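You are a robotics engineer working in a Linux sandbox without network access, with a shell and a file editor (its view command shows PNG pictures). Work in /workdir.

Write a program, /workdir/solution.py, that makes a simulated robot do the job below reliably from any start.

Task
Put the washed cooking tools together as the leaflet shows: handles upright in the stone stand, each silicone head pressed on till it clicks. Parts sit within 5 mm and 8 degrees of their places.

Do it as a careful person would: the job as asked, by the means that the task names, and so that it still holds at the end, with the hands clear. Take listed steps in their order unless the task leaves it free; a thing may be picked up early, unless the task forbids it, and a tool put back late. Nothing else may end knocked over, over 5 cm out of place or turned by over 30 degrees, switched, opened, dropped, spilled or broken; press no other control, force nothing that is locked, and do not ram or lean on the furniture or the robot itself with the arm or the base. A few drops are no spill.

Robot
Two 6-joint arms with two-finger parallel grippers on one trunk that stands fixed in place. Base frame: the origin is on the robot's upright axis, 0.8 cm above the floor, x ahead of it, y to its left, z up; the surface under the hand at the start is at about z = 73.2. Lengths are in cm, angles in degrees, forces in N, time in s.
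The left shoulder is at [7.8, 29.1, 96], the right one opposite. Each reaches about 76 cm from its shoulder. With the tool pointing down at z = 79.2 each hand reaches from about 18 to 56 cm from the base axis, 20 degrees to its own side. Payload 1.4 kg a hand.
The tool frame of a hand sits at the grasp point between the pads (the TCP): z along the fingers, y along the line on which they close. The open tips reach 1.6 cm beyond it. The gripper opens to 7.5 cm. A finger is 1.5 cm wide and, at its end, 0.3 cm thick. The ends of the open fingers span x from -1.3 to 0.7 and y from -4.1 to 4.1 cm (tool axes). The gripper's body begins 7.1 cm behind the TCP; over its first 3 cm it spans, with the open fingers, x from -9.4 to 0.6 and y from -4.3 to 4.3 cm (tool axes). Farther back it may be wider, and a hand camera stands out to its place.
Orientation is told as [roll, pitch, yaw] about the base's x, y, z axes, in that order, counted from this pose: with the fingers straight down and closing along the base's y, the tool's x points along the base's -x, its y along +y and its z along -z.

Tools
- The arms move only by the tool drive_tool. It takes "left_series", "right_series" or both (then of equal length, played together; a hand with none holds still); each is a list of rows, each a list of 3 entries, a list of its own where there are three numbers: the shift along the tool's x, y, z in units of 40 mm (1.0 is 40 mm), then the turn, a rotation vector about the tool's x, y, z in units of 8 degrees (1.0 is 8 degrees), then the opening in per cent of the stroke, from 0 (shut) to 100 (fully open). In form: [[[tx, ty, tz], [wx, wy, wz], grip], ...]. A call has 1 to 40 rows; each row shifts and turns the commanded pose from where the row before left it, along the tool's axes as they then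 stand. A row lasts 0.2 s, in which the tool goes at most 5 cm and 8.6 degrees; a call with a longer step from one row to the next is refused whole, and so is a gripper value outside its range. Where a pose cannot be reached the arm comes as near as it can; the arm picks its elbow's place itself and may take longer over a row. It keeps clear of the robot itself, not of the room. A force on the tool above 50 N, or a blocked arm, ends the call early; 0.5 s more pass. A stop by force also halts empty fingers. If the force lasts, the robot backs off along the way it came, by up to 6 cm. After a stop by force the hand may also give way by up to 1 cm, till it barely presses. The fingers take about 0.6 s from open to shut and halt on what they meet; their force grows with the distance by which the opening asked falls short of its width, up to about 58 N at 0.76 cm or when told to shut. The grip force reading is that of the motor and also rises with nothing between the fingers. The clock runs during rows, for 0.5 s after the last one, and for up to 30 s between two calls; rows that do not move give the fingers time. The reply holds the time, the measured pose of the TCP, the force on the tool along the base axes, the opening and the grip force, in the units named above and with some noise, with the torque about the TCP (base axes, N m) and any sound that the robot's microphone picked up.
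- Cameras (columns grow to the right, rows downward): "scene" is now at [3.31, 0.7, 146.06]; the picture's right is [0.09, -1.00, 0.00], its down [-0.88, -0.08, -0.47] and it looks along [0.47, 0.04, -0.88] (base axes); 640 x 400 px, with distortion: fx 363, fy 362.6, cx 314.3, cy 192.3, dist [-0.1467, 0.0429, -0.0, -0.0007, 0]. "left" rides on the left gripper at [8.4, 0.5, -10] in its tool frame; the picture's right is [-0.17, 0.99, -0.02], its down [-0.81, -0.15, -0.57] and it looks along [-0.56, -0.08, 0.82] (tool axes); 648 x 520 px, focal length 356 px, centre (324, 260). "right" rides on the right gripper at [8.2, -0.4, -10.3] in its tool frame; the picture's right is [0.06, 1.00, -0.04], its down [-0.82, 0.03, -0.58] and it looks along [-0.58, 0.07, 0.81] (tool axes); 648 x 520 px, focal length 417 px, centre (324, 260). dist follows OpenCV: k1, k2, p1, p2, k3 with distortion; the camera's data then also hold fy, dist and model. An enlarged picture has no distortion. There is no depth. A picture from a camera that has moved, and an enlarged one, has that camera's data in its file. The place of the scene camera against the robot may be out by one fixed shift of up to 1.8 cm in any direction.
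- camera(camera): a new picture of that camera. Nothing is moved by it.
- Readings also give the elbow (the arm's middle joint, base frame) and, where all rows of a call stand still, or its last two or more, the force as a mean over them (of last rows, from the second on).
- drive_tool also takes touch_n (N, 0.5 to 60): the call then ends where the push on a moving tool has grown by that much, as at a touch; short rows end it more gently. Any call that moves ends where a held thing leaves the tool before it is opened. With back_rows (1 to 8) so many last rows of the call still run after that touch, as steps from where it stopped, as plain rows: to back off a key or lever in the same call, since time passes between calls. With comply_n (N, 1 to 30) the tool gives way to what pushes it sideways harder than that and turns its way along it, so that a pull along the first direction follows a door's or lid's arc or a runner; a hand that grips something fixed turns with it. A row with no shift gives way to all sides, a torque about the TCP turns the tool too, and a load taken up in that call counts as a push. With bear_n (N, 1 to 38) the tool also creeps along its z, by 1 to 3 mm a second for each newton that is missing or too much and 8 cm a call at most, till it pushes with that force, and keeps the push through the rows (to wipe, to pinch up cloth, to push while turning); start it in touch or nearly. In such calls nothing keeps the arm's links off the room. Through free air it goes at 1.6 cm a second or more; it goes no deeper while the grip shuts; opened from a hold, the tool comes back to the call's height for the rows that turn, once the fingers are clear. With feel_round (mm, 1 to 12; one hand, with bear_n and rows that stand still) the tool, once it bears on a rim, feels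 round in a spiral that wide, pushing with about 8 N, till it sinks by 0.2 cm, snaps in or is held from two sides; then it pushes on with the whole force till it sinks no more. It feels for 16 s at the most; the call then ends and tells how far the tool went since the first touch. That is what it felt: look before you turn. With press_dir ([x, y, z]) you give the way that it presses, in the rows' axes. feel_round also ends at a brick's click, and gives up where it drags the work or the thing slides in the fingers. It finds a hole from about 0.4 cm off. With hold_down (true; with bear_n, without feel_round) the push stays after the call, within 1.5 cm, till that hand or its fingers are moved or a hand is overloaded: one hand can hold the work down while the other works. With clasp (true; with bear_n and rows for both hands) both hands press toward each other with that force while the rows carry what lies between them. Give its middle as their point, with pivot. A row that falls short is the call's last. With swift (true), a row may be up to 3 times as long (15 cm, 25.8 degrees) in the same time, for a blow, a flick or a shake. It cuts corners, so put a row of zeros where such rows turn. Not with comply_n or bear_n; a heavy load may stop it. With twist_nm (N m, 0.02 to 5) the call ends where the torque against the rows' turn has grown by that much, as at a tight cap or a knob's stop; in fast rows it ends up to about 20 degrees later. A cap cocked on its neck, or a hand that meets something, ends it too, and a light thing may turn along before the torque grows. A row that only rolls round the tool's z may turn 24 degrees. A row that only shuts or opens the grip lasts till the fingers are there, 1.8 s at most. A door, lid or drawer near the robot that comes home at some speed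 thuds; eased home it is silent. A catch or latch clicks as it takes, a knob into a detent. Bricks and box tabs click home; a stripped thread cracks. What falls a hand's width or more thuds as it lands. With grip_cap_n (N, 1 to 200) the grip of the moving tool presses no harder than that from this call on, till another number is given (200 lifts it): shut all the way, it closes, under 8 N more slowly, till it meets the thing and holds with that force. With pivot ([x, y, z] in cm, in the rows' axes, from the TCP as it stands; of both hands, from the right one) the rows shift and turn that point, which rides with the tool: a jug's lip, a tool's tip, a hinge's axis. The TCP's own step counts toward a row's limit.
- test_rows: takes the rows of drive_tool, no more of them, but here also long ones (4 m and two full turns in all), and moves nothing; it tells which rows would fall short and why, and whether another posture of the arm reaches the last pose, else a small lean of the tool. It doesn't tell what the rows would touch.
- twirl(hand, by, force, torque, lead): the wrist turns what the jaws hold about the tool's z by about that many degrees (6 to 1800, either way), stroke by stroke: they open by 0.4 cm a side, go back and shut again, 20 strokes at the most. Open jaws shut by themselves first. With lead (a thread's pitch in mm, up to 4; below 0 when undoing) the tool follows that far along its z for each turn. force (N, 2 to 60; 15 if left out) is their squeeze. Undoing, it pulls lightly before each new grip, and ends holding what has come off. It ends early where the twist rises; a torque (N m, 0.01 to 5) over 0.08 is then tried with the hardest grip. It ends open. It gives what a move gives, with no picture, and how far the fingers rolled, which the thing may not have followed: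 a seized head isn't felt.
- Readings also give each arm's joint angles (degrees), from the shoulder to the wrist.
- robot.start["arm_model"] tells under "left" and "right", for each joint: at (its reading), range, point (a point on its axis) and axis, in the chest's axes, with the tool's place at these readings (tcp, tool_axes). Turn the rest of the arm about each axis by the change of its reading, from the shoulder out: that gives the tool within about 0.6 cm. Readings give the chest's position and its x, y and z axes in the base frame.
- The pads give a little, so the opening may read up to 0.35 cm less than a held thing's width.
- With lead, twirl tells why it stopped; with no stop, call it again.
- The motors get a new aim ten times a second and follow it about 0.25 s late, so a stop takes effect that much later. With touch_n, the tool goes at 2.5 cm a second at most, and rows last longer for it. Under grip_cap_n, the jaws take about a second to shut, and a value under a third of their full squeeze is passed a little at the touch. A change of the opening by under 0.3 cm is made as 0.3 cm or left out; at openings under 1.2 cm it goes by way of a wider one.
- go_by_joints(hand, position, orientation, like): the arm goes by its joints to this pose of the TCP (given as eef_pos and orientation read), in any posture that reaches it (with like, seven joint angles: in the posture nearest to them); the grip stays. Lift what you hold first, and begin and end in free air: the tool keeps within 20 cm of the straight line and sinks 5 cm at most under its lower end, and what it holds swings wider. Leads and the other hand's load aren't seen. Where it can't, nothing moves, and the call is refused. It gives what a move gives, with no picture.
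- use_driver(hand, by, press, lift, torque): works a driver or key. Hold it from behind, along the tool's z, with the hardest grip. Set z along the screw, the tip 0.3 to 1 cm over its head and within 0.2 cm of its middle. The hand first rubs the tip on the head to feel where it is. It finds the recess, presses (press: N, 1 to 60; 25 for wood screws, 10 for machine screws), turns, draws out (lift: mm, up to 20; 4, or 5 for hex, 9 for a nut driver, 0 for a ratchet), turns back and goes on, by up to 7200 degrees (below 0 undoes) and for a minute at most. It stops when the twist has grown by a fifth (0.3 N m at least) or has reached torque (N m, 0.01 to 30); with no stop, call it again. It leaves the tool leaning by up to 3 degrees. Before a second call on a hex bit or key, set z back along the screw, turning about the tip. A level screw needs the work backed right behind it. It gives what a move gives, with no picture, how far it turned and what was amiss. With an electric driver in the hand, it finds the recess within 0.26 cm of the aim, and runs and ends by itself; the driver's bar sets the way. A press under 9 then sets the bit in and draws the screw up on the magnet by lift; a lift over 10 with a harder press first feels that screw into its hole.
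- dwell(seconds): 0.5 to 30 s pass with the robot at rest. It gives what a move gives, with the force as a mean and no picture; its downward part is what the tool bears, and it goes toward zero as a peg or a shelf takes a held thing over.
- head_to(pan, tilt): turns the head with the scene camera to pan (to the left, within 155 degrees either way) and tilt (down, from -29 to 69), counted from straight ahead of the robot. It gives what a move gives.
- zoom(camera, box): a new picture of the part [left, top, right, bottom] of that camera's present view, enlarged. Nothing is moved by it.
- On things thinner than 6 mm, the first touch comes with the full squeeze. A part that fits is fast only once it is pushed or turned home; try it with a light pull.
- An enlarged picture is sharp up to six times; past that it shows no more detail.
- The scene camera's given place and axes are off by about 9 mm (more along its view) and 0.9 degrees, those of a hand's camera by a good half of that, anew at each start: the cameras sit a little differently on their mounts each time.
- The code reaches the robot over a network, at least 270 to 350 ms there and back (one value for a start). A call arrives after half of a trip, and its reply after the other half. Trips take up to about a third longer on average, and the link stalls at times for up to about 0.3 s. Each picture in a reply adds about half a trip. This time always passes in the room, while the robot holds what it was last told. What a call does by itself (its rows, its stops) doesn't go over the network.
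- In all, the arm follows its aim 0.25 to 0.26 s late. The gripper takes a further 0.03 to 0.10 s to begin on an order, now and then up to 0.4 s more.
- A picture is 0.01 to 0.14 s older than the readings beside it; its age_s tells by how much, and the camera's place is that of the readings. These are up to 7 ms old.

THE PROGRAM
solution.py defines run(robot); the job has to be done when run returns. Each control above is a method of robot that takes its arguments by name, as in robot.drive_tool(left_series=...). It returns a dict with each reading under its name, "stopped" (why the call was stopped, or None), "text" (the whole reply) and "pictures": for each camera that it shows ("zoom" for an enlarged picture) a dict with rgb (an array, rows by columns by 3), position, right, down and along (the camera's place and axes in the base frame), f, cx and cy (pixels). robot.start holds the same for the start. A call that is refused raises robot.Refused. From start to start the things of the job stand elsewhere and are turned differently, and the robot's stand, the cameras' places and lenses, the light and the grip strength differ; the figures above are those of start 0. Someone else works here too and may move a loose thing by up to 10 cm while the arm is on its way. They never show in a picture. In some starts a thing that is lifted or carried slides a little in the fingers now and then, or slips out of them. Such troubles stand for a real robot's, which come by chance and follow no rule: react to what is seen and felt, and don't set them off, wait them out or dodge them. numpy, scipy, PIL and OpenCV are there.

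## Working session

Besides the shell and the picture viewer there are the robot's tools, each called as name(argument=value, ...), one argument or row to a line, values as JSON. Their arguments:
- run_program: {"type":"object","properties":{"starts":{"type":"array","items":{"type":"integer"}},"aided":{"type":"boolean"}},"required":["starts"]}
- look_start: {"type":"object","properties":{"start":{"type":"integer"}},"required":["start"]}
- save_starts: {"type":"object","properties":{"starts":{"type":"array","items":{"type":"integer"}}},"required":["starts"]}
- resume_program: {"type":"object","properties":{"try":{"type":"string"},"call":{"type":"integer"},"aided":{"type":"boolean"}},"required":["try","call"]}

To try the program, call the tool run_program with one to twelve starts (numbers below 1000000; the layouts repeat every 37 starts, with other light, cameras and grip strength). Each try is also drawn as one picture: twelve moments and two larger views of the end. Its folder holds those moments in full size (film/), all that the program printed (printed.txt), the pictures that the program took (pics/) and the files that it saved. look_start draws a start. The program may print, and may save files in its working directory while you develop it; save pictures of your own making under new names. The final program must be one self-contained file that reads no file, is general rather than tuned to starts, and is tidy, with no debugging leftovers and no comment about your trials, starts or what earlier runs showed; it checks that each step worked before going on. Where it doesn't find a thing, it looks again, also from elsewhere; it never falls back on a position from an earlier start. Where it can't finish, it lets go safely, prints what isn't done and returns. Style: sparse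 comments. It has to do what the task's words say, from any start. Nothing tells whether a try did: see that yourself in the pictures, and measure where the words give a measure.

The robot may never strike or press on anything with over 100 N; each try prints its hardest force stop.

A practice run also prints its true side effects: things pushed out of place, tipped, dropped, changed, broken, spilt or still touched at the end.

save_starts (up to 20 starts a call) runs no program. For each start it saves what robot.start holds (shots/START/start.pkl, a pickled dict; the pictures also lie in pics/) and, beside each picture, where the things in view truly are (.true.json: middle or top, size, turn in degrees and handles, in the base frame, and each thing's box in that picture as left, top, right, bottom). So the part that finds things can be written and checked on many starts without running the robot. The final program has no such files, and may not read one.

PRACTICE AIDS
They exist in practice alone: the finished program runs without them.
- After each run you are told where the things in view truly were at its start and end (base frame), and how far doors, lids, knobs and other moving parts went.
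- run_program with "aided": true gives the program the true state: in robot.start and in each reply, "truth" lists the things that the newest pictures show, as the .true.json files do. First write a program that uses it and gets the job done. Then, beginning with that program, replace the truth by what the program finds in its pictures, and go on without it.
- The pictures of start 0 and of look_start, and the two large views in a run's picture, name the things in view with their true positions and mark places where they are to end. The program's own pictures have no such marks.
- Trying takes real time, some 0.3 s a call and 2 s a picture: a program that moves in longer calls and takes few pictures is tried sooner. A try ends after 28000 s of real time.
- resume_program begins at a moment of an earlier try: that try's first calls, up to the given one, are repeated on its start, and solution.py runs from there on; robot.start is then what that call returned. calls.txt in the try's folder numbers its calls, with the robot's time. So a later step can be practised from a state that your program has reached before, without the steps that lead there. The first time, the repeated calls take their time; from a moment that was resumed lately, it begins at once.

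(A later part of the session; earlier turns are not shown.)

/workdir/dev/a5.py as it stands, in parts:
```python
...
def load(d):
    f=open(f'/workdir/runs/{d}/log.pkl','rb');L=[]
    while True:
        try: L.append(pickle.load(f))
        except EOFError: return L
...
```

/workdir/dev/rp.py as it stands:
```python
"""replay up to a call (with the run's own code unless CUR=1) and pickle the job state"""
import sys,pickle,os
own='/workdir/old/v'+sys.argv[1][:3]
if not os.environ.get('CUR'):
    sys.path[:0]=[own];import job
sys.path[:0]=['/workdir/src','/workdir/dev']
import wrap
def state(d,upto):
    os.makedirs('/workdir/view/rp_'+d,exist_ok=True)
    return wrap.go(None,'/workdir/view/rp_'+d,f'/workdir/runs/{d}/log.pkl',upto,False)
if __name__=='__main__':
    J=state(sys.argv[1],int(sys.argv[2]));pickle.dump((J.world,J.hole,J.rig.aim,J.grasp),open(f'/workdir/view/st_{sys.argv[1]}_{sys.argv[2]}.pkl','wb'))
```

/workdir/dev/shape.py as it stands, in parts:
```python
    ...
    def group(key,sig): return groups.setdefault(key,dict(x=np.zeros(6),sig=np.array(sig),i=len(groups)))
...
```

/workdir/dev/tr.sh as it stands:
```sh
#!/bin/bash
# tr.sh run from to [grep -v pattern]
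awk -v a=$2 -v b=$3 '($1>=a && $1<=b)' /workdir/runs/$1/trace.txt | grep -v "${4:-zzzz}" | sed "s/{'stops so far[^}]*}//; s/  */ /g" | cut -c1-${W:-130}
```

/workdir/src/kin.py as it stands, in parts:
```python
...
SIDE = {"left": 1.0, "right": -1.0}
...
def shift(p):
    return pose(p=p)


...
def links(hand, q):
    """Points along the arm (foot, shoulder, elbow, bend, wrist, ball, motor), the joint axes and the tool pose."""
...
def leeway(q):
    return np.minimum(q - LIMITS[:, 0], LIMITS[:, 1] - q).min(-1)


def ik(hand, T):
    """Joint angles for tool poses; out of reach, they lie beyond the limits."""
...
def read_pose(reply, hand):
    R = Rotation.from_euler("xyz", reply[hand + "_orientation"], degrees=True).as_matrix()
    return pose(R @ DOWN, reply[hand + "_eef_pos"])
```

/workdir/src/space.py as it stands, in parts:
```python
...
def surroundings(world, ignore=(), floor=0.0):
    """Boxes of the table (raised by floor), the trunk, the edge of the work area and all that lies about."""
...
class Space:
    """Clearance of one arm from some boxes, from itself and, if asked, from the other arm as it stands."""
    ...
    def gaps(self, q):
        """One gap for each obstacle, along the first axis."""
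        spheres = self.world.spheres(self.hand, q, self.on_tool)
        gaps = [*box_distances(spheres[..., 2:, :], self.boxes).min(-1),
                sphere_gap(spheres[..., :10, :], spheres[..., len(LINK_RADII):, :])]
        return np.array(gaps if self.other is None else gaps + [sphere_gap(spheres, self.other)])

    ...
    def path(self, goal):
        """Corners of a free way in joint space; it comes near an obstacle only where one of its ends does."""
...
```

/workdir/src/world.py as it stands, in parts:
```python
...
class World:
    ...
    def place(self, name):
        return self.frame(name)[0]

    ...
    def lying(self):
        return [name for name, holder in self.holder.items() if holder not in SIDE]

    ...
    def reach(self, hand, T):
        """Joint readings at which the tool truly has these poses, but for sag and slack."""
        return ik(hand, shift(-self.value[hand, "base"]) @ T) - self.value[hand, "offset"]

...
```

run_program(
  starts=[46,47,48,49,50,51,52,53,54,55,56,76],
)

```text
start 46: the program ran to its end; ended at 1219 s after 788 calls; force stops 0; side effects: none; picture: runs/024_start46/film.png
truly, at the start (base frame, cm): stone utensil stand middle [59.3, -2.5, 76.7], turned 72.0 degrees; beech handle middle [47.7, 35.2, 77.3], turned -55.0 degrees; beech handle middle [51.8, 32.4, 77.3], turned -62.0 degrees; beech handle middle [53.5, 29.2, 77.3], turned -57.0 degrees; beech handle middle [55.7, 26.1, 77.3], turned -61.0 degrees; pink spatula head middle [58.4, -34.7, 80.5], turned 78.0 degrees; green turner head middle [50.2, -25.8, 80.5], turned -100.0 degrees; yellow scraper head middle [44.7, -22.7, 75.9], turned -30.0 degrees; blue brush head middle [52.8, -31.7, 76.5], turned 7.0 degrees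; ribbed drying board middle [53.4, 30.9, 75.7], turned -56.0 degrees; pegged drying board middle [53.7, -30.7, 76.0], turned -100.0 degrees
truly, at the end (base frame, cm): stone utensil stand middle [59.2, -2.5, 76.7], turned 72.0 degrees; beech handle middle [62.4, 7.2, 84.3], turned -106.0 degrees; beech handle middle [58.1, -5.6, 84.3], turned -108.0 degrees; beech handle middle [60.4, 0.8, 84.3], turned -108.0 degrees; beech handle middle [56.0, -12.3, 84.3], turned -109.0 degrees; pink spatula head middle [56.0, -12.3, 95.2], turned 70.0 degrees; green turner head middle [58.1, -5.6, 95.3], turned -107.0 degrees; yellow scraper head middle [60.4, 0.8, 95.2], turned -109.0 degrees; blue brush head middle [62.4, 7.2, 94.7], turned 73.0 degrees; ribbed drying board middle [53.4, 30.9, 75.7], turned -56.0 degrees; pegged drying board middle [53.7, -30.7, 76.0], turned -100.0 degrees
Setback: handle 1 has slid in the fingers
Setback: handle 2 has slid in the fingers
All four tools are put together.
calls 788 pics 290 robot 1216.9 real 1751 cpu 92

start 47: the program ran to its end; ended at 1131 s after 721 calls; force stops 0; side effects: none; picture: runs/024_start47/film.png
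truly, at the start (base frame, cm): stone utensil stand middle [36.8, -12.4, 76.5], turned -78.0 degrees; beech handle middle [45.8, 32.5, 77.2], turned -115.0 degrees; beech handle middle [44.7, 26.6, 77.2], turned -118.0 degrees; beech handle middle [42.4, 20.5, 77.2], turned -96.0 degrees; beech handle middle [41.6, 16.6, 77.2], turned -93.0 degrees; pink spatula head middle [40.9, -44.0, 80.5], turned 90.0 degrees; green turner head middle [34.3, -35.3, 80.6], turned -92.0 degrees; yellow scraper head middle [48.9, -41.9, 75.9], turned 86.0 degrees; blue brush head middle [28.5, -31.5, 75.7], turned 4.0 degrees; ribbed drying board middle [43.5, 24.0, 75.5], turned -107.0 degrees; pegged drying board middle [38.7, -40.0, 75.8], turned -92.0 degrees
truly, at the end (base frame, cm): stone utensil stand middle [36.8, -12.4, 76.5], turned -78.0 degrees; beech handle middle [39.0, -23.0, 84.6], turned -78.0 degrees; beech handle middle [34.4, -1.9, 84.6], turned -79.0 degrees; beech handle middle [36.0, -8.8, 84.6], turned -76.0 degrees; beech handle middle [37.5, -16.0, 84.6], turned -77.0 degrees; pink spatula head middle [34.4, -1.9, 96.3], turned 101.0 degrees; green turner head middle [36.0, -8.8, 96.2], turned -76.0 degrees; yellow scraper head middle [37.5, -16.0, 96.1], turned -78.0 degrees; blue brush head middle [28.5, -31.5, 75.7], turned 4.0 degrees; pegged drying board middle [38.7, -40.0, 75.8], turned -92.0 degrees; ribbed drying board middle [43.5, 24.0, 75.5], turned -107.0 degrees
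Setback: the right arm falls short
Setback: the right arm falls short
Setback: the right arm falls short
Setback: green could not be brought to its seat as it was held
Setback: no free way for the right arm
Setback: no free way for the right arm
Setback: no free way for the right arm
Setback: no free way for the right arm
Setback: no free way for the right arm
Setback: no free way for the right arm
Setback: no free way for the right arm
Setback: no free way for the right arm
Setback: no free way for the right arm
Setback: no free way for the right arm
Not fitted: blue
calls 721 pics 300 robot 1130.8 real 1658 cpu 178

start 48: the program ran to its end; ended at 989 s after 675 calls; force stops 0; side effects: none; picture: runs/024_start48/film.png
truly, at the start (base frame, cm): stone utensil stand middle [52.0, -14.2, 75.2], turned 15.0 degrees; beech handle middle [58.8, 33.7, 75.7], turned 111.0 degrees; beech handle middle [58.5, 27.6, 75.8], turned -91.0 degrees; beech handle middle [58.6, 23.0, 75.8], turned 92.0 degrees; beech handle middle [60.3, 16.7, 75.7], turned 85.0 degrees; pink spatula head middle [56.0, -41.7, 79.1], turned 101.0 degrees; green turner head middle [47.4, -31.4, 79.2], turned -86.0 degrees; yellow scraper head middle [51.8, -41.4, 74.8], turned 17.0 degrees; blue brush head middle [45.6, -44.4, 75.0], turned 1.0 degrees; ribbed drying board middle [59.0, 25.2, 74.2], turned -88.0 degrees; pegged drying board middle [52.1, -35.5, 74.5], turned -86.0 degrees
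truly, at the end (base frame, cm): stone utensil stand middle [52.0, -14.2, 75.2], turned 15.0 degrees; beech handle middle [55.4, -13.4, 83.1], turned 15.0 degrees; beech handle middle [48.6, -15.1, 83.1], turned -165.0 degrees; beech handle middle [41.8, -16.9, 83.1], turned -168.0 degrees; beech handle middle [62.1, -11.5, 83.1], turned 15.0 degrees; pink spatula head middle [41.8, -16.9, 94.3], turned -168.0 degrees; green turner head middle [48.6, -15.1, 94.5], turned -165.0 degrees; yellow scraper head middle [55.4, -13.4, 94.3], turned -165.0 degrees; blue brush head middle [62.1, -11.5, 93.8], turned -165.0 degrees; pegged drying board middle [52.1, -35.5, 74.5], turned -86.0 degrees; ribbed drying board middle [59.0, 25.2, 74.2], turned -88.0 degrees
All four tools are put together.
calls 675 pics 243 robot 986.7 real 1446 cpu 93

start 49: the program ran to its end; ended at 1183 s after 749 calls; force stops 0; side effects: none; picture: runs/024_start49/film.png
truly, at the start (base frame, cm): stone utensil stand middle [54.2, 11.7, 75.9], turned -55.0 degrees; beech handle middle [49.6, 51.9, 76.4], turned -89.0 degrees; beech handle middle [48.4, 48.2, 76.4], turned -91.0 degrees; beech handle middle [46.5, 43.1, 76.4], turned -81.0 degrees; beech handle middle [50.8, 37.2, 76.4], turned -88.0 degrees; pink spatula head middle [56.7, -21.3, 80.2], turned 108.0 degrees; green turner head middle [47.3, -14.6, 80.3], turned -84.0 degrees; yellow scraper head middle [50.9, -13.3, 75.6], turned -13.0 degrees; blue brush head middle [45.4, -9.1, 75.4], turned -16.0 degrees; ribbed drying board middle [49.2, 45.8, 74.8], turned -83.0 degrees; pegged drying board middle [52.5, -18.9, 75.2], turned -84.0 degrees
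truly, at the end (base frame, cm): stone utensil stand middle [54.2, 11.7, 75.9], turned -55.0 degrees; beech handle middle [60.8, 2.4, 84.5], turned -56.0 degrees; beech handle middle [51.9, 14.8, 84.5], turned 125.0 degrees; beech handle middle [56.4, 8.6, 84.5], turned -55.0 degrees; beech handle middle [47.5, 21.0, 84.5], turned 126.0 degrees; pink spatula head middle [47.5, 21.0, 96.8], turned -54.0 degrees; green turner head middle [51.9, 14.9, 96.8], turned -57.0 degrees; yellow scraper head middle [56.4, 8.6, 96.7], turned -55.0 degrees; blue brush head middle [60.8, 2.3, 96.2], turned 123.0 degrees; ribbed drying board middle [49.1, 45.8, 74.8], turned -83.0 degrees; pegged drying board middle [52.5, -18.9, 75.2], turned -84.0 degrees
Setback: pink has slid in the fingers
All four tools are put together.
calls 749 pics 269 robot 1180.6 real 1747 cpu 85

start 50: the program ran to its end; ended at 980 s after 679 calls; force stops 0; side effects: none; picture: runs/024_start50/film.png
truly, at the start (base frame, cm): stone utensil stand middle [47.7, -7.6, 76.4], turned -34.0 degrees; beech handle middle [46.5, 34.1, 77.2], turned -87.0 degrees; beech handle middle [47.6, 30.7, 77.2], turned -87.0 degrees; beech handle middle [48.8, 25.3, 77.2], turned -81.0 degrees; beech handle middle [47.5, 20.3, 77.2], turned -86.0 degrees; pink spatula head middle [54.4, -41.2, 80.4], turned 101.0 degrees; green turner head middle [44.7, -32.3, 80.5], turned -78.0 degrees; yellow scraper head middle [59.4, -37.6, 76.1], turned 49.0 degrees; blue brush head middle [42.3, -44.0, 76.2], turned -31.0 degrees; ribbed drying board middle [48.1, 28.3, 75.5], turned -87.0 degrees; pegged drying board middle [50.0, -35.7, 75.7], turned -78.0 degrees
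truly, at the end (base frame, cm): stone utensil stand middle [47.7, -7.6, 76.4], turned -34.0 degrees; beech handle middle [50.6, -9.6, 84.5], turned 146.0 degrees; beech handle middle [56.6, -13.6, 84.5], turned -35.0 degrees; beech handle middle [44.7, -5.7, 84.5], turned -34.0 degrees; beech handle middle [38.8, -1.8, 84.5], turned -34.0 degrees; pink spatula head middle [56.6, -13.6, 95.8], turned 146.0 degrees; green turner head middle [50.6, -9.6, 95.9], turned -33.0 degrees; yellow scraper head middle [44.7, -5.7, 95.8], turned 146.0 degrees; blue brush head middle [38.8, -1.8, 95.3], turned 146.0 degrees; pegged drying board middle [50.0, -35.7, 75.7], turned -78.0 degrees; ribbed drying board middle [48.1, 28.3, 75.5], turned -87.0 degrees
All four tools are put together.
calls 679 pics 258 robot 978.4 real 1444 cpu 108

start 51: the program ran to its end; ended at 980 s after 652 calls; force stops 0; side effects: none; picture: runs/024_start51/film.png
truly, at the start (base frame, cm): stone utensil stand middle [50.8, 7.2, 76.7], turned 146.0 degrees; beech handle middle [39.4, 52.1, 77.3], turned -42.0 degrees; beech handle middle [42.6, 47.5, 77.3], turned -51.0 degrees; beech handle middle [44.8, 44.4, 77.3], turned -46.0 degrees; beech handle middle [47.7, 39.4, 77.3], turned -48.0 degrees; pink spatula head middle [53.9, -21.0, 80.9], turned 98.0 degrees; green turner head middle [44.6, -13.0, 81.0], turned -80.0 degrees; yellow scraper head middle [41.6, -22.1, 76.3], turned -38.0 degrees; blue brush head middle [49.2, -11.7, 76.5], turned -169.0 degrees; pegged drying board middle [50.1, -16.9, 76.0], turned -80.0 degrees; ribbed drying board middle [44.3, 46.0, 75.6], turned -51.0 degrees
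truly, at the end (base frame, cm): stone utensil stand middle [50.8, 7.2, 76.7], turned 146.0 degrees; beech handle middle [60.3, 0.8, 85.3], turned 145.0 degrees; beech handle middle [47.6, 9.3, 85.3], turned -35.0 degrees; beech handle middle [54.0, 5.0, 85.3], turned -35.0 degrees; beech handle middle [41.3, 13.6, 85.3], turned 146.0 degrees; pink spatula head middle [41.3, 13.6, 97.4], turned 146.0 degrees; green turner head middle [47.6, 9.3, 97.5], turned -35.0 degrees; yellow scraper head middle [54.0, 5.0, 97.4], turned 146.0 degrees; blue brush head middle [60.3, 0.8, 96.8], turned 146.0 degrees; ribbed drying board middle [44.3, 46.0, 75.6], turned -51.0 degrees; pegged drying board middle [50.2, -16.9, 76.0], turned -80.0 degrees
All four tools are put together.
calls 652 pics 246 robot 978.2 real 1387 cpu 84

start 52: the program ran to its end; ended at 985 s after 633 calls; force stops 0; side effects: none; picture: runs/024_start52/film.png
truly, at the start (base frame, cm): stone utensil stand middle [40.6, 6.0, 75.3], turned 88.0 degrees; beech handle middle [39.0, 46.3, 76.0], turned -75.0 degrees; beech handle middle [39.7, 40.9, 76.0], turned -72.0 degrees; beech handle middle [40.4, 36.0, 76.0], turned -76.0 degrees; beech handle middle [41.8, 31.9, 76.0], turned -68.0 degrees; pink spatula head middle [45.8, -26.1, 79.4], turned 97.0 degrees; green turner head middle [38.2, -16.4, 79.4], turned -91.0 degrees; yellow scraper head middle [50.1, -27.7, 75.0], turned -53.0 degrees; blue brush head middle [37.2, -31.1, 74.8], turned 79.0 degrees; ribbed drying board middle [40.8, 38.8, 74.3], turned -72.0 degrees; pegged drying board middle [42.6, -21.1, 74.6], turned -91.0 degrees
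truly, at the end (base frame, cm): stone utensil stand middle [40.6, 6.0, 75.3], turned 88.0 degrees; beech handle middle [41.0, 16.9, 83.5], turned -92.0 degrees; beech handle middle [40.2, -5.0, 83.5], turned -92.0 degrees; beech handle middle [40.6, 9.5, 83.5], turned -92.0 degrees; beech handle middle [40.5, 2.3, 83.5], turned -90.0 degrees; pink spatula head middle [41.0, 16.9, 95.1], turned 88.0 degrees; green turner head middle [40.6, 9.6, 95.2], turned -92.0 degrees; yellow scraper head middle [40.5, 2.3, 95.1], turned 90.0 degrees; blue brush head middle [40.2, -4.9, 94.6], turned 88.0 degrees; ribbed drying board middle [40.8, 38.8, 74.3], turned -72.0 degrees; pegged drying board middle [42.7, -21.1, 74.6], turned -91.0 degrees
Setback: no free way for the left arm
All four tools are put together.
calls 633 pics 244 robot 982.3 real 1480 cpu 88

start 53: the program ran to its end; ended at 971 s after 599 calls; force stops 0; side effects: none; picture: runs/024_start53/film.png
truly, at the start (base frame, cm): stone utensil stand middle [47.3, 4.5, 76.1], turned -42.0 degrees; beech handle middle [51.8, 45.7, 77.0], turned -85.0 degrees; beech handle middle [50.1, 40.2, 77.0], turned -100.0 degrees; beech handle middle [48.4, 35.5, 77.0], turned -105.0 degrees; beech handle middle [48.0, 30.3, 77.0], turned -98.0 degrees; pink spatula head middle [48.4, -24.4, 80.2], turned 96.0 degrees; green turner head middle [38.3, -16.3, 80.3], turned -84.0 degrees; yellow scraper head middle [40.9, -29.9, 75.8], turned 84.0 degrees; blue brush head middle [33.2, -17.0, 75.8], turned 35.0 degrees; pegged drying board middle [43.4, -20.3, 75.4], turned -84.0 degrees; ribbed drying board middle [50.0, 38.0, 75.2], turned -103.0 degrees
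truly, at the end (base frame, cm): stone utensil stand middle [47.3, 4.5, 76.1], turned -42.0 degrees; beech handle middle [50.0, 2.1, 84.4], turned 138.0 degrees; beech handle middle [39.0, 11.8, 84.4], turned -42.0 degrees; beech handle middle [44.6, 7.0, 84.4], turned -43.0 degrees; beech handle middle [55.5, -2.7, 84.4], turned 139.0 degrees; pink spatula head middle [39.0, 11.8, 96.1], turned 138.0 degrees; green turner head middle [44.5, 7.0, 96.2], turned -43.0 degrees; yellow scraper head middle [50.0, 2.1, 96.1], turned 138.0 degrees; blue brush head middle [55.5, -2.8, 95.6], turned 139.0 degrees; ribbed drying board middle [50.0, 38.0, 75.2], turned -103.0 degrees; pegged drying board middle [42.9, -19.8, 75.4], turned -85.0 degrees
All four tools are put together.
calls 599 pics 229 robot 968.8 real 1442 cpu 79

start 54: the program ran to its end; ended at 944 s after 628 calls; force stops 0; side effects: none; picture: runs/024_start54/film.png
truly, at the start (base frame, cm): stone utensil stand middle [42.1, 2.8, 76.8], turned -30.0 degrees; beech handle middle [44.4, 43.3, 77.3], turned -69.0 degrees; beech handle middle [46.8, 36.9, 77.3], turned -77.0 degrees; beech handle middle [48.5, 32.3, 77.3], turned -69.0 degrees; beech handle middle [51.2, 27.0, 77.3], turned -66.0 degrees; pink spatula head middle [52.9, -25.7, 81.0], turned 112.0 degrees; green turner head middle [39.3, -22.0, 81.0], turned -64.0 degrees; yellow scraper head middle [44.4, -24.1, 76.5], turned 108.0 degrees; blue brush head middle [44.1, -17.4, 76.6], turned 175.0 degrees; pegged drying board middle [45.6, -24.3, 76.1], turned -64.0 degrees; ribbed drying board middle [48.1, 34.8, 75.7], turned -69.0 degrees
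truly, at the end (base frame, cm): stone utensil stand middle [42.1, 2.8, 76.8], turned -30.0 degrees; beech handle middle [45.3, 1.0, 85.2], turned -31.0 degrees; beech handle middle [32.4, 8.4, 85.2], turned -30.0 degrees; beech handle middle [51.8, -2.7, 85.2], turned -30.0 degrees; beech handle middle [38.9, 4.7, 85.2], turned -28.0 degrees; pink spatula head middle [51.8, -2.7, 97.2], turned 149.0 degrees; green turner head middle [45.3, 1.0, 97.2], turned -31.0 degrees; yellow scraper head middle [38.9, 4.7, 97.2], turned 152.0 degrees; blue brush head middle [32.4, 8.3, 96.6], turned 151.0 degrees; ribbed drying board middle [48.1, 34.8, 75.7], turned -69.0 degrees; pegged drying board middle [45.6, -24.2, 76.1], turned -65.0 degrees
All four tools are put together.
calls 628 pics 243 robot 941.2 real 1313 cpu 81

start 55: the program ran to its end; ended at 1002 s after 625 calls; force stops 0; side effects: none; picture: runs/024_start55/film.png
truly, at the start (base frame, cm): stone utensil stand middle [43.1, -7.1, 76.8], turned 44.0 degrees; beech handle middle [51.3, 40.1, 77.5], turned -139.0 degrees; beech handle middle [48.8, 35.6, 77.5], turned -126.0 degrees; beech handle middle [45.4, 31.2, 77.5], turned -137.0 degrees; beech handle middle [41.7, 25.7, 77.5], turned -128.0 degrees; pink spatula head middle [48.5, -35.6, 80.6], turned 89.0 degrees; green turner head middle [41.2, -25.1, 80.6], turned -92.0 degrees; yellow scraper head middle [53.3, -35.9, 76.4], turned 121.0 degrees; blue brush head middle [37.7, -39.5, 76.4], turned 34.0 degrees; ribbed drying board middle [46.6, 33.0, 75.9], turned -127.0 degrees; pegged drying board middle [45.3, -29.5, 76.1], turned -92.0 degrees
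truly, at the end (base frame, cm): stone utensil stand middle [43.1, -7.1, 76.8], turned 44.0 degrees; beech handle middle [35.7, -14.2, 84.4], turned -136.0 degrees; beech handle middle [40.6, -9.4, 84.4], turned -136.0 degrees; beech handle middle [50.4, -0.1, 84.4], turned -136.0 degrees; beech handle middle [45.5, -4.8, 84.4], turned -136.0 degrees; pink spatula head middle [50.4, -0.1, 95.4], turned -136.0 degrees; green turner head middle [45.6, -4.8, 95.4], turned -137.0 degrees; yellow scraper head middle [40.6, -9.4, 95.2], turned 44.0 degrees; blue brush head middle [35.6, -14.2, 94.8], turned 43.0 degrees; ribbed drying board middle [46.6, 33.0, 75.9], turned -127.0 degrees; pegged drying board middle [45.3, -29.5, 76.1], turned -92.0 degrees
All four tools are put together.
calls 625 pics 240 robot 999.6 real 1469 cpu 104

start 56: the program ran to its end; ended at 991 s after 693 calls; force stops 0; side effects: none; picture: runs/024_start56/film.png
truly, at the start (base frame, cm): stone utensil stand middle [43.3, 0.2, 76.1], turned 13.0 degrees; beech handle middle [42.8, 49.4, 77.0], turned -108.0 degrees; beech handle middle [40.0, 45.0, 77.0], turned -111.0 degrees; beech handle middle [39.0, 41.1, 77.0], turned -114.0 degrees; beech handle middle [35.9, 35.8, 77.0], turned -118.0 degrees; pink spatula head middle [42.5, -31.6, 79.8], turned 125.0 degrees; green turner head middle [33.4, -25.4, 79.9], turned -69.0 degrees; yellow scraper head middle [43.8, -23.6, 75.8], turned 119.0 degrees; blue brush head middle [31.7, -31.4, 76.0], turned -91.0 degrees; ribbed drying board middle [39.6, 42.8, 75.3], turned -111.0 degrees; pegged drying board middle [38.8, -27.8, 75.4], turned -69.0 degrees
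truly, at the end (base frame, cm): stone utensil stand middle [43.3, 0.2, 76.1], turned 13.0 degrees; beech handle middle [40.0, -0.5, 83.6], turned -167.0 degrees; beech handle middle [33.5, -2.1, 83.6], turned -167.0 degrees; beech handle middle [53.1, 2.4, 83.6], turned -167.0 degrees; beech handle middle [46.5, 1.0, 83.6], turned -170.0 degrees; pink spatula head middle [33.5, -2.1, 94.5], turned -166.0 degrees; green turner head middle [40.0, -0.5, 94.5], turned 11.0 degrees; yellow scraper head middle [46.5, 1.0, 94.4], turned -170.0 degrees; blue brush head middle [53.1, 2.4, 93.9], turned -167.0 degrees; ribbed drying board middle [39.6, 42.8, 75.3], turned -111.0 degrees; pegged drying board middle [38.8, -27.8, 75.4], turned -69.0 degrees
Setback: pink is not home yet
All four tools are put together.
calls 693 pics 275 robot 989.3 real 1457 cpu 100

start 76: the program ran to its end; ended at 959 s after 618 calls; force stops 0; side effects: none; picture: runs/024_start76/film.png
truly, at the start (base frame, cm): stone utensil stand middle [42.8, 6.5, 75.6], turned 171.0 degrees; beech handle middle [46.1, 42.5, 76.3], turned -93.0 degrees; beech handle middle [44.5, 37.2, 76.3], turned -96.0 degrees; beech handle middle [44.1, 31.9, 76.3], turned -92.0 degrees; beech handle middle [43.2, 27.0, 76.3], turned -98.0 degrees; pink spatula head middle [52.0, -27.2, 79.7], turned 118.0 degrees; green turner head middle [38.8, -24.0, 79.7], turned -65.0 degrees; yellow scraper head middle [45.9, -17.0, 75.3], turned 92.0 degrees; blue brush head middle [46.6, -30.2, 75.5], turned 177.0 degrees; pegged drying board middle [44.8, -26.3, 74.9], turned -65.0 degrees; ribbed drying board middle [44.6, 34.8, 74.6], turned -96.0 degrees
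truly, at the end (base frame, cm): stone utensil stand middle [42.8, 6.5, 75.6], turned 171.0 degrees; beech handle middle [32.0, 8.2, 83.8], turned -8.0 degrees; beech handle middle [39.2, 7.0, 83.8], turned 171.0 degrees; beech handle middle [46.4, 5.9, 83.8], turned 171.0 degrees; beech handle middle [53.6, 4.8, 83.8], turned 171.0 degrees; pink spatula head middle [32.0, 8.2, 95.5], turned 172.0 degrees; green turner head middle [39.1, 7.0, 95.5], turned -9.0 degrees; yellow scraper head middle [46.4, 5.9, 95.4], turned 171.0 degrees; blue brush head middle [53.6, 4.8, 94.9], turned 171.0 degrees; ribbed drying board middle [44.6, 34.8, 74.6], turned -96.0 degrees; pegged drying board middle [44.7, -25.7, 74.9], turned -66.0 degrees
All four tools are put together.
calls 618 pics 225 robot 956.5 real 1351 cpu 82
```

```bash
cd /workdir; grep -n "TROUBLE\|TAKE right [gb]\|PUT_DOWN" runs/024_start47/trace.txt | cut -c1-100 | head -40; grep -n "TROUBLE" runs/024_start52/trace.txt runs/024_start46/trace.txt runs/024_start49/trace.txt runs/024_start56/trace.txt; grep "out of reach" runs/024_start47/trace.txt | sed 's/  */ /g' | cut -c1-300
```

```text
546: 404   669 TAKE right green to5.8/45u
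566: 423   699 TROUBLE the right arm falls short
589: 431   709 TROUBLE the right arm falls short
612: 439   718 TROUBLE the right arm falls short
632: 444   720 PUT_DOWN green
646: 457   745 TROUBLE green could not be brought to its seat as it was held
678: 477   781 TAKE right green w0.5/90u
949: 684  1079 TROUBLE no free way for the right arm
970: 688  1079 TROUBLE no free way for the right arm
991: 692  1079 TROUBLE no free way for the right arm
1012: 696  1079 TROUBLE no free way for the right arm
1033: 700  1079 TROUBLE no free way for the right arm
1054: 704  1079 TROUBLE no free way for the right arm
1075: 708  1079 TROUBLE no free way for the right arm
1096: 712  1079 TROUBLE no free way for the right arm
1117: 716  1079 TROUBLE no free way for the right arm
1138: 720  1079 TROUBLE no free way for the right arm
runs/024_start52/trace.txt:371: 266   449 TROUBLE no free way for the left arm
runs/024_start46/trace.txt:302: 227   396 TROUBLE handle 1 has slid in the fingers
runs/024_start46/trace.txt:483: 363   597 TROUBLE handle 2 has slid in the fingers
runs/024_start49/trace.txt:513: 391   664 TROUBLE pink has slid in the fingers
runs/024_start56/trace.txt:573: 426   635 TROUBLE pink is not home yet
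```

View /workdir/runs/024_start47/film.png

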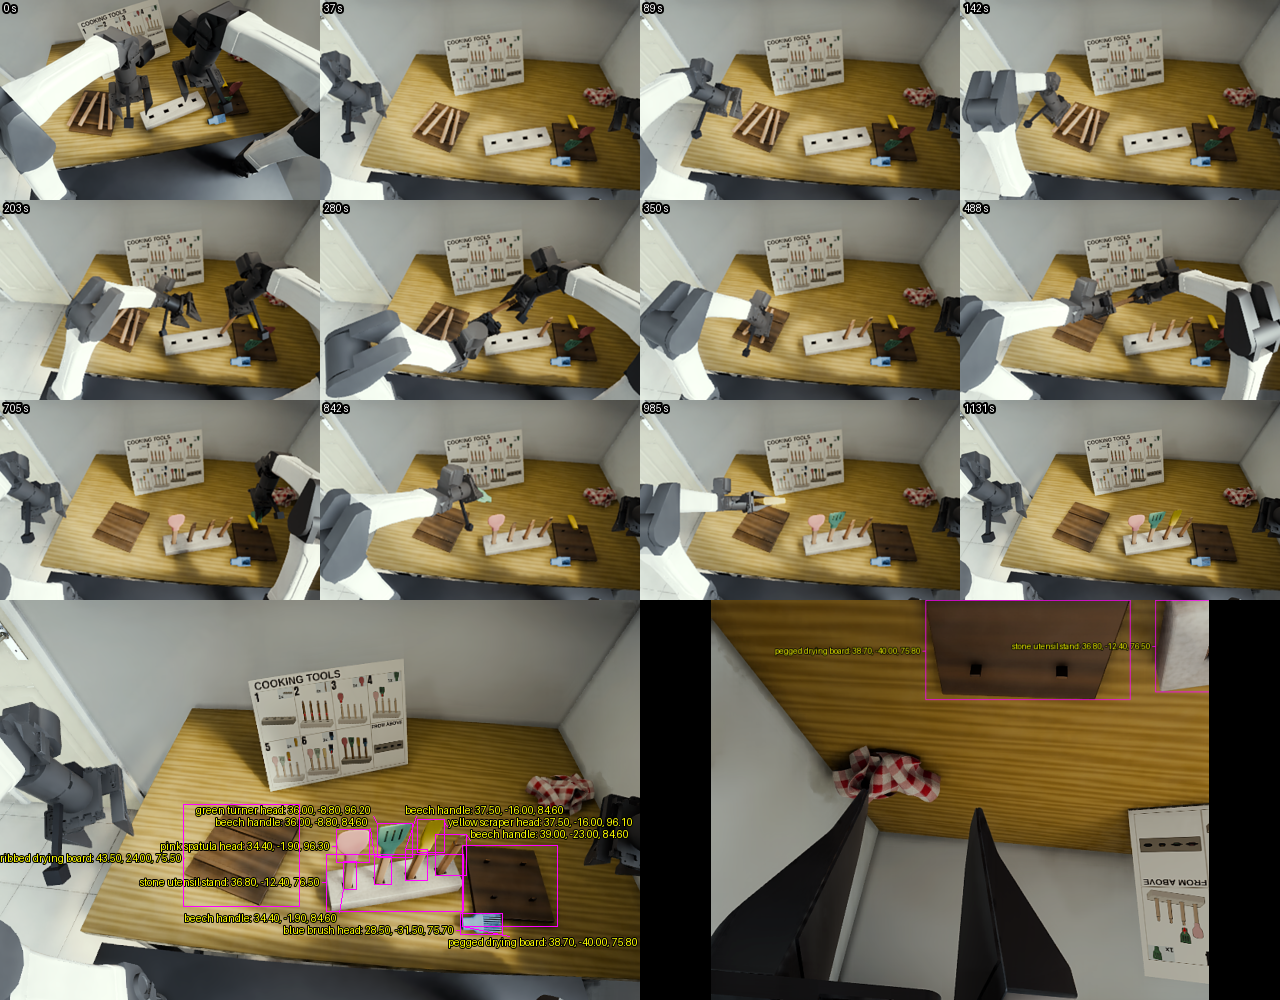

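```bash
cd /workdir && export OMP_NUM_THREADS=1; (python dev/rp.py 024_start47 684 >/dev/null 2>&1 &) ; python dev/rp.py 024_start52 266 | tail -1; W=300 dev/tr.sh 024_start47 417 432 "LEAN\|AT \|fit "; echo; W=170 dev/tr.sh 024_start47 674 688 "LEAN\|AT \|fit "; echo;  W=170 dev/tr.sh 024_start52 258 276 "LEAN\|AT \|fit "; sleep 100; ls view/st_024*
```

```text
calls 267 pics 114 robot 448.6 real 54 cpu 54
 417 688 . r 2 [ 36.2 -33.7 83.4] lag [ 0.15 0.27 0.01 -0.25 -0.38 0.2 ] F [-2.0, 1.1, 1.1] g 0.64 
 417 688 GRIP width 0.68 read 0.64 force 55
 418 690 . r 7 [ 36.1 -33.7 89.3] lag [ 0.1 0.01 -0.5 0.56 0.05 -0.1 ] F [-0.3, 0.8, -2.6] g 0.64 
 420 690 HOLD [-0.28 0.05 0.17] [0.2 0.7 0.1]
 420 690 PASS_ON green
 420 690 ENTER green
 423 699 TROUBLE the right arm falls short
 423 699 . r 31 [ 40.6 -35.2 91.9] lag [ 0.04 0.08 -0.09 0.11 0.11 -0.06] F [-1.6, 0.3, -1.9] g 0.64 GAP 4.6 -0.8@30 -0.8 
 423 699 WITHDRAW
 424 700 . r 2 [ 40.6 -35.2 91.9] lag [ 0.05 0.08 -0.09 0.11 0.11 -0.05] F [-1.4, 0.2, -1.4] g 0.64 
 424 700 CATCH_UP
 428 700 PASS_ON green
 428 700 ENTER green
 431 709 TROUBLE the right arm falls short
 431 709 . r 19 [ 41.1 -34.1 92.1] lag [ 0.06 0.09 -0.3 0.23 0.06 0.16] F [-3.2, 0.6, -2.4] g 0.64 GAP 4.4 -0.8@18 -0.8 
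 431 709 WITHDRAW
 432 710 . r 2 [ 41.1 -34.1 92.1] lag [ 0.06 0.06 -0.25 0.21 0.06 0.16] F [-1.7, 0.0, -1.3] g 0.64 
 432 710 CATCH_UP

 674 1062 . r 1 [ 38.2 -16.9 88.6] lag [ 0.06 0.56 0.23 11.15 -0.93 0.13] F [1.6, -0.2, 10.2] g 2.51 
 675 1063 . r 1 [ 38.3 -16.8 88.4] lag [-0.07 0.56 0.44 11.69 -1.23 0.21] F [-0.8, 1.4, 10.2] g 2.51 {'heard': 'snap'} 
 676 1066 . r 9 [ 38.8 -16.6 89.1] lag [ 0.11 -0.14 -0.2 1.43 0.2 -0.59] F [-1.0, -0.2, -0.7] g 2.51 
 677 1068 . r 3 [ 38.8 -16.6 89.1] lag [ 0.13 -0.16 -0.14 0.4 0.12 -0.09] F [-0.1, -0.5, -3.1] g 2.51 
 677 1068 STAND_UP yellow
 678 1069 . r 3 [ 38.5 -16.4 89. ] lag [ 0.15 0.08 0.13 -0.31 0.43 -0.31] F [-0.3, -1.1, 0.9] g 2.51 
 678 1069 LET_GO yellow
 679 1070 . r 2 [ 38.4 -16.5 88.9] lag [ 0.07 -0.21 -0.21 0.41 0.16 -0.43] F [-0.6, -0.7, 2.7] g 4.71 
 680 1073 . r 8 [ 34.1 -17.5 90.3] lag [ 0.35 0.03 -0.26 0.64 0.76 0.12] F [3.5, 0.1, -1.4] g 4.71 
 683 1073 MISS yellow [0. 0. 0.04] [-0.1 -0.3 0.5] doubt 0.035
 683 1073 PICK blue
 684 1079 . l 18 [31.1 42. 99.9] lag [ 0.11 -0.12 -0.23 0.42 0.28 -0.09] F [4.0, 0.4, 2.4] g 7.5 GAP 4.0 4.0@0 5.8 
 684 1079 TROUBLE no free way for the right arm
 684 1079 WITHDRAW
 684 1079 CATCH_UP
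 688 1079 PICK blue
 688 1079 TROUBLE no free way for the right arm
 688 1079 WITHDRAW
 688 1079 CATCH_UP

 259 440 HOLD [-0.21 -0.04 0.1 ] [-0.7 -0.2 -0.2]
 259 440 MISS handle 3 [ 0.06 -0.05 2.6 ] [ 0. -0.3 -0.1] doubt 0.104
 259 440 PRESS handle 3
 260 444 . l 6 [38.8 -5.2 89.5] lag [ 0.01 0.26 0.18 -0.48 0.01 -0.05] F [-1.3, 1.6, 0.7] g 1.8 
 261 445 . l 1 [38.8 -5.2 89.3] lag [-0.01 0.09 0.38 -0.22 0. -0. ] F [0.0, 0.6, 1.7] g 1.8 
 261 445 STAND_UP handle 3
 261 445 LET_GO handle 3
 262 447 . l 2 [38.7 -5.1 89.3] lag [-0.01 0.12 0.17 -0.06 -0.01 -0.04] F [-0.2, -0.1, 1.7] g 3.5 
 263 449 . l 5 [35.4 -5. 89.2] lag [ 0.18 -0.2 0.11 -0.15 0.38 -0.1 ] F [1.3, -3.1, -3.0] g 3.5 
 266 449 MISS handle 3 [-0. -0. 0.04] [-0.3 -0.1 -0.3] doubt 0.031
 266 449 PICK pink
 266 449 TROUBLE no free way for the left arm
 266 449 WITHDRAW
 267 462 . l 7 [35.5 -5.2 95.2] lag [ 0.09 -0.47 0.34 0.75 0.09 0.02] F [-0.1, -1.3, -3.3] g 3.5 
 267 462 CATCH_UP
 271 462 PICK pink
 272 470 . l 21 [31. 41.8 99.9] lag [-0.47 0.12 -0.37 0.19 -0.54 -0.91] F [0.1, -1.3, -2.4] g 3.5 GAP 2.1 2.1@0 6.0 
 273 473 . r 13 [ 31.2 -42.1 100. ] lag [ 0.03 -0.35 0.31 0.11 0.26 0.4 ] F [3.7, -2.1, 0.2] g 7.47 GAP 6.0 5.8@1 6.2 
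 275 476 . r 2 [ 31.1 -42. 100. ] lag [ 0.07 -0.16 0.19 -0.04 0.16 0.16] F [-2.7, 1.6, -1.6] g 2.11 
 275 476 TAKE right pink t7.7/30u
 276 480 . r 14 [ 46.5 -29.3 88.6] lag [ 0.08 0.51 -0.68 0.43 -0.36 0.26] F [-5.9, 2.3, -0.3] g 2.11 GAP 6.1 2.6@13 2.6 
view/st_024_start47_684.pkl
view/st_024_start52_266.pkl
```

```bash
cd /workdir && export OMP_NUM_THREADS=1; cat > dev/p1.py <<'EOF'
import sys;sys.path[:0]=['/workdir/src','/workdir/dev']
from mock2 import *
for st,h in (('024_start47_684','right'),('024_start52_266','left')):
    w,hole,aim,grasp=pickle.load(open('view/st_%s.pkl'%st,'rb'))
    sp=Space(w,h,surroundings(w,floor=7));q=w.joints[h]
    names=['table','wall','trunk','base','r1','r2','r3']+[n for n in w.lying() for b in SHAPES[n].boxes]+['self','other']
    print(q,PARKED[h],leeway(q));print(w.place(h).round(2));print(links(h,q)[0].round(1))
    g=sp.gaps(q);print([(names[i],round(float(g[i]),1)) for i in np.argsort(g)[:8]])
    for up in (3,6,9,12,15,20):
        q2=w.reach(h,shift(UP*up)@w.place(h));g=sp.gaps(q2);print(up,q2.round(),[(names[i],round(float(g[i]),1)) for i in np.argsort(g)[:3]])
EOF
python dev/p1.py
```

```text
[ 31.23 -22.87 169.26 -34.25 105.71   8.63] [-25.98  -7.58 106.98  60.71  87.96  -5.62] 5.737271896159939
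[[ -0.27  -0.22   0.94  32.8 ]
 [ -0.05   0.98   0.22 -17.56]
 [ -0.96   0.01  -0.27  92.04]
 [  0.     0.     0.     1.  ]]
[[  6.  -30.   96. ]
 [  7.7 -29.   96. ]
 [ -1.1 -34.3 120.3]
 [  3.2 -31.7 123.6]
 [ 14.8 -24.7 103.2]
 [ 20.7 -21.1 100.5]
 [ 22.6 -19.9 106. ]]
[('base', 2.4), ('yellow', 2.6), ('yellow', 2.8), ('table', 2.8), ('handle 2', 3.2), ('yellow', 3.3), ('handle 2', 3.4), ('green', 3.8)]
3 [ 31. -31. 165. -20. 106.   9.] [('base', 2.0), ('r3', 2.1), ('yellow', 3.0)]
6 [ 31. -37. 159.  -9. 106.   9.] [('r3', 0.4), ('base', 2.8), ('yellow', 3.3)]
9 [ 31. -39. 153.  -0. 106.   9.] [('r3', -0.4), ('yellow', 3.3), ('green', 3.9)]
12 [ 31. -40. 146.   7. 106.   9.] [('r3', -0.7), ('yellow', 4.2), ('r1', 4.8)]
15 [ 31. -40. 139.  14. 106.   9.] [('r3', -0.6), ('r1', 4.8), ('yellow', 6.3)]
20 [ 31. -38. 127.  24. 106.   9.] [('r3', -0.0), ('r1', 5.2), ('self', 7.9)]
[ 69.1   38.84 131.63 -81.08 154.1   -0.25] [-25.98  -7.58 106.98  60.71  87.96  -5.62] 6.918953752993403
[[-0.01  0.05  1.   35.78]
 [ 0.01  1.   -0.05 -4.69]
 [-1.    0.01 -0.01 88.97]
 [ 0.    0.    0.    1.  ]]
[[  6.   30.   96. ]
 [  6.7  28.1  96. ]
 [ 12.6  12.7 116.6]
 [ 14.7   7.1 117.6]
 [ 16.2   3.3  93.4]
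 [ 18.8  -3.6  93.5]
 [ 18.8  -3.5  99.5]]
[('table', -1.6), ('base', 0.7), ('trunk', 1.2), ('handle 3', 2.5), ('handle 3', 3.1), ('self', 4.7), ('handle 2', 4.8), ('handle 2', 5.3)]
3 [ 69.  33. 132. -74. 154.  -0.] [('trunk', 0.7), ('table', 1.0), ('handle 3', 2.7)]
6 [ 69.  26. 132. -67. 154.  -0.] [('trunk', 1.3), ('handle 3', 3.2), ('table', 4.0)]
9 [ 69.  21. 130. -60. 154.  -0.] [('trunk', 2.0), ('handle 3', 4.9), ('self', 6.3)]
12 [ 69.  16. 128. -53. 154.  -0.] [('trunk', 2.0), ('self', 6.7), ('base', 7.2)]
15 [ 69.  11. 125. -46. 154.  -0.] [('trunk', 2.0), ('self', 7.1), ('other', 7.3)]
20 [ 69.   6. 119. -34. 154.  -0.] [('trunk', 1.9), ('self', 7.7), ('other', 8.9)]
```

```bash
cd /workdir && export OMP_NUM_THREADS=1; cat > dev/p2.py <<'EOF'
import sys,glob;sys.path[:0]=['/workdir/src','/workdir/dev']
from kin import *
from harness import load
np.set_printoptions(suppress=True,precision=0)
for d in sorted(glob.glob('runs/0[12]*/log.pkl')):
    if int(d[5:8])<16: continue
    L=load(d);far={h:(99,) for h in SIDE}
    for i,(n,k,r) in enumerate(L):
        if 'left_eef_pos' not in r: continue
        for h in SIDE:
            e=links(h,ik(h,read_pose(r,h)))[0][2];far[h]=min(far[h],(e[0],e[1],i))
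        m=re.search(r'[^\n]*leant on[^\n]*',r['text'])
        if m: print('   ',d,i,m.group()[:200],r['left_elbow'],r['right_elbow'])
    if min(f[0] for f in far.values())<-4: print(d[5:-8],{h:np.round(f).tolist() for h,f in far.items()})
EOF
python dev/p2.py
```

```text
    runs/016_start0/log.pkl 540 the left wrist leant on something, up to 11 N [4.19, 29.3, 122.11] [4.8, -29.39, 122.22]
    runs/016_start0/log.pkl 557 the left forearm leant on something, up to 29 N [23.59, 11.19, 107.6] [4.9, -29.42, 122.21]
    runs/016_start0/log.pkl 560 the left wrist leant on something, up to 24 N [24.1, 12.1, 108.1] [4.9, -29.42, 122.21]
    runs/016_start0/log.pkl 561 the left wrist leant on something, up to 18 N [4.61, 29.3, 122.19] [4.9, -29.42, 122.21]
    runs/016_start4/log.pkl 502 the left forearm leant on something, up to 32 N [16.21, 13.49, 115.9] [4.6, -29.3, 122.21]
017_start1 {'left': [-9.0, 41.0, 606.0], 'right': [-12.0, -30.0, 519.0]}
017_start4 {'left': [4.0, 29.0, 656.0], 'right': [-5.0, -29.0, 624.0]}
017_start6 {'left': [-7.0, 32.0, 451.0], 'right': [1.0, -36.0, 138.0]}
017_start7 {'left': [4.0, 35.0, 314.0], 'right': [-10.0, -34.0, 598.0]}
018_start10 {'left': [-10.0, 35.0, 862.0], 'right': [-11.0, -38.0, 710.0]}
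018_start4 {'left': [-0.0, 31.0, 298.0], 'right': [-6.0, -29.0, 341.0]}
021_start15 {'left': [-6.0, 41.0, 592.0], 'right': [3.0, -29.0, 113.0]}
021_start16 {'left': [-6.0, 34.0, 416.0], 'right': [4.0, -31.0, 149.0]}
021_start18 {'left': [3.0, 30.0, 58.0], 'right': [-14.0, -40.0, 597.0]}
    runs/021_start19/log.pkl 547 the right forearm leant on something, up to 54 N [15.81, 19.01, 119.21] [-4.62, -48.81, 107.89]
    runs/021_start19/log.pkl 548 the right forearm leant on something, up to 41 N [15.81, 19.01, 119.21] [-4.62, -48.81, 107.89]
    runs/021_start19/log.pkl 549 the right forearm leant on something, up to 36 N [15.81, 19.01, 119.21] [-4.62, -48.81, 107.89]
    runs/021_start19/log.pkl 550 the right forearm leant on something, up to 36 N [15.81, 19.01, 119.21] [-4.62, -48.81, 107.89]
    runs/021_start19/log.pkl 551 the right forearm leant on something, up to 36 N [15.81, 19.01, 119.21] [-4.62, -48.81, 107.89]
    runs/021_start19/log.pkl 552 the right forearm leant on something, up to 36 N [15.81, 19.01, 119.21] [-4.62, -48.81, 107.89]
    runs/021_start19/log.pkl 553 the right forearm leant on something, up to 36 N [15.81, 19.01, 119.21] [-4.62, -48.81, 107.89]
    runs/021_start19/log.pkl 554 the right forearm leant on something, up to 36 N [15.81, 19.01, 119.21] [-4.62, -48.81, 107.89]
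    runs/021_start19/log.pkl 555 the right forearm leant on something, up to 36 N [15.81, 19.01, 119.21] [-4.62, -48.81, 107.89]
    runs/021_start19/log.pkl 556 the right forearm leant on something, up to 36 N [15.81, 19.01, 119.21] [-4.62, -48.81, 107.89]
    runs/021_start19/log.pkl 557 the right forearm leant on something, up to 36 N [15.81, 19.01, 119.21] [-4.62, -48.81, 107.89]
    runs/021_start19/log.pkl 558 the right forearm leant on something, up to 36 N [15.81, 19.01, 119.21] [-4.62, -48.81, 107.89]
    runs/021_start19/log.pkl 559 the right forearm leant on something, up to 36 N [15.81, 19.01, 119.21] [-4.62, -48.81, 107.89]
    runs/021_start19/log.pkl 560 the right forearm leant on something, up to 36 N [15.81, 19.01, 119.21] [-4.62, -48.81, 107.89]
021_start19 {'left': [-3.0, 39.0, 370.0], 'right': [-12.0, -23.0, 534.0]}
021_start39 {'left': [-14.0, 34.0, 363.0], 'right': [5.0, -29.0, 564.0]}
022_start19 {'left': [-4.0, 35.0, 482.0], 'right': [1.0, -37.0, 580.0]}
022_start43 {'left': [-6.0, 32.0, 575.0], 'right': [3.0, -30.0, 854.0]}
024_start49 {'left': [-4.0, 31.0, 341.0], 'right': [4.0, -30.0, 625.0]}
024_start53 {'left': [-5.0, 34.0, 393.0], 'right': [5.0, -29.0, 3.0]}
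024_start55 {'left': [5.0, 29.0, 527.0], 'right': [-4.0, -27.0, 578.0]}
```

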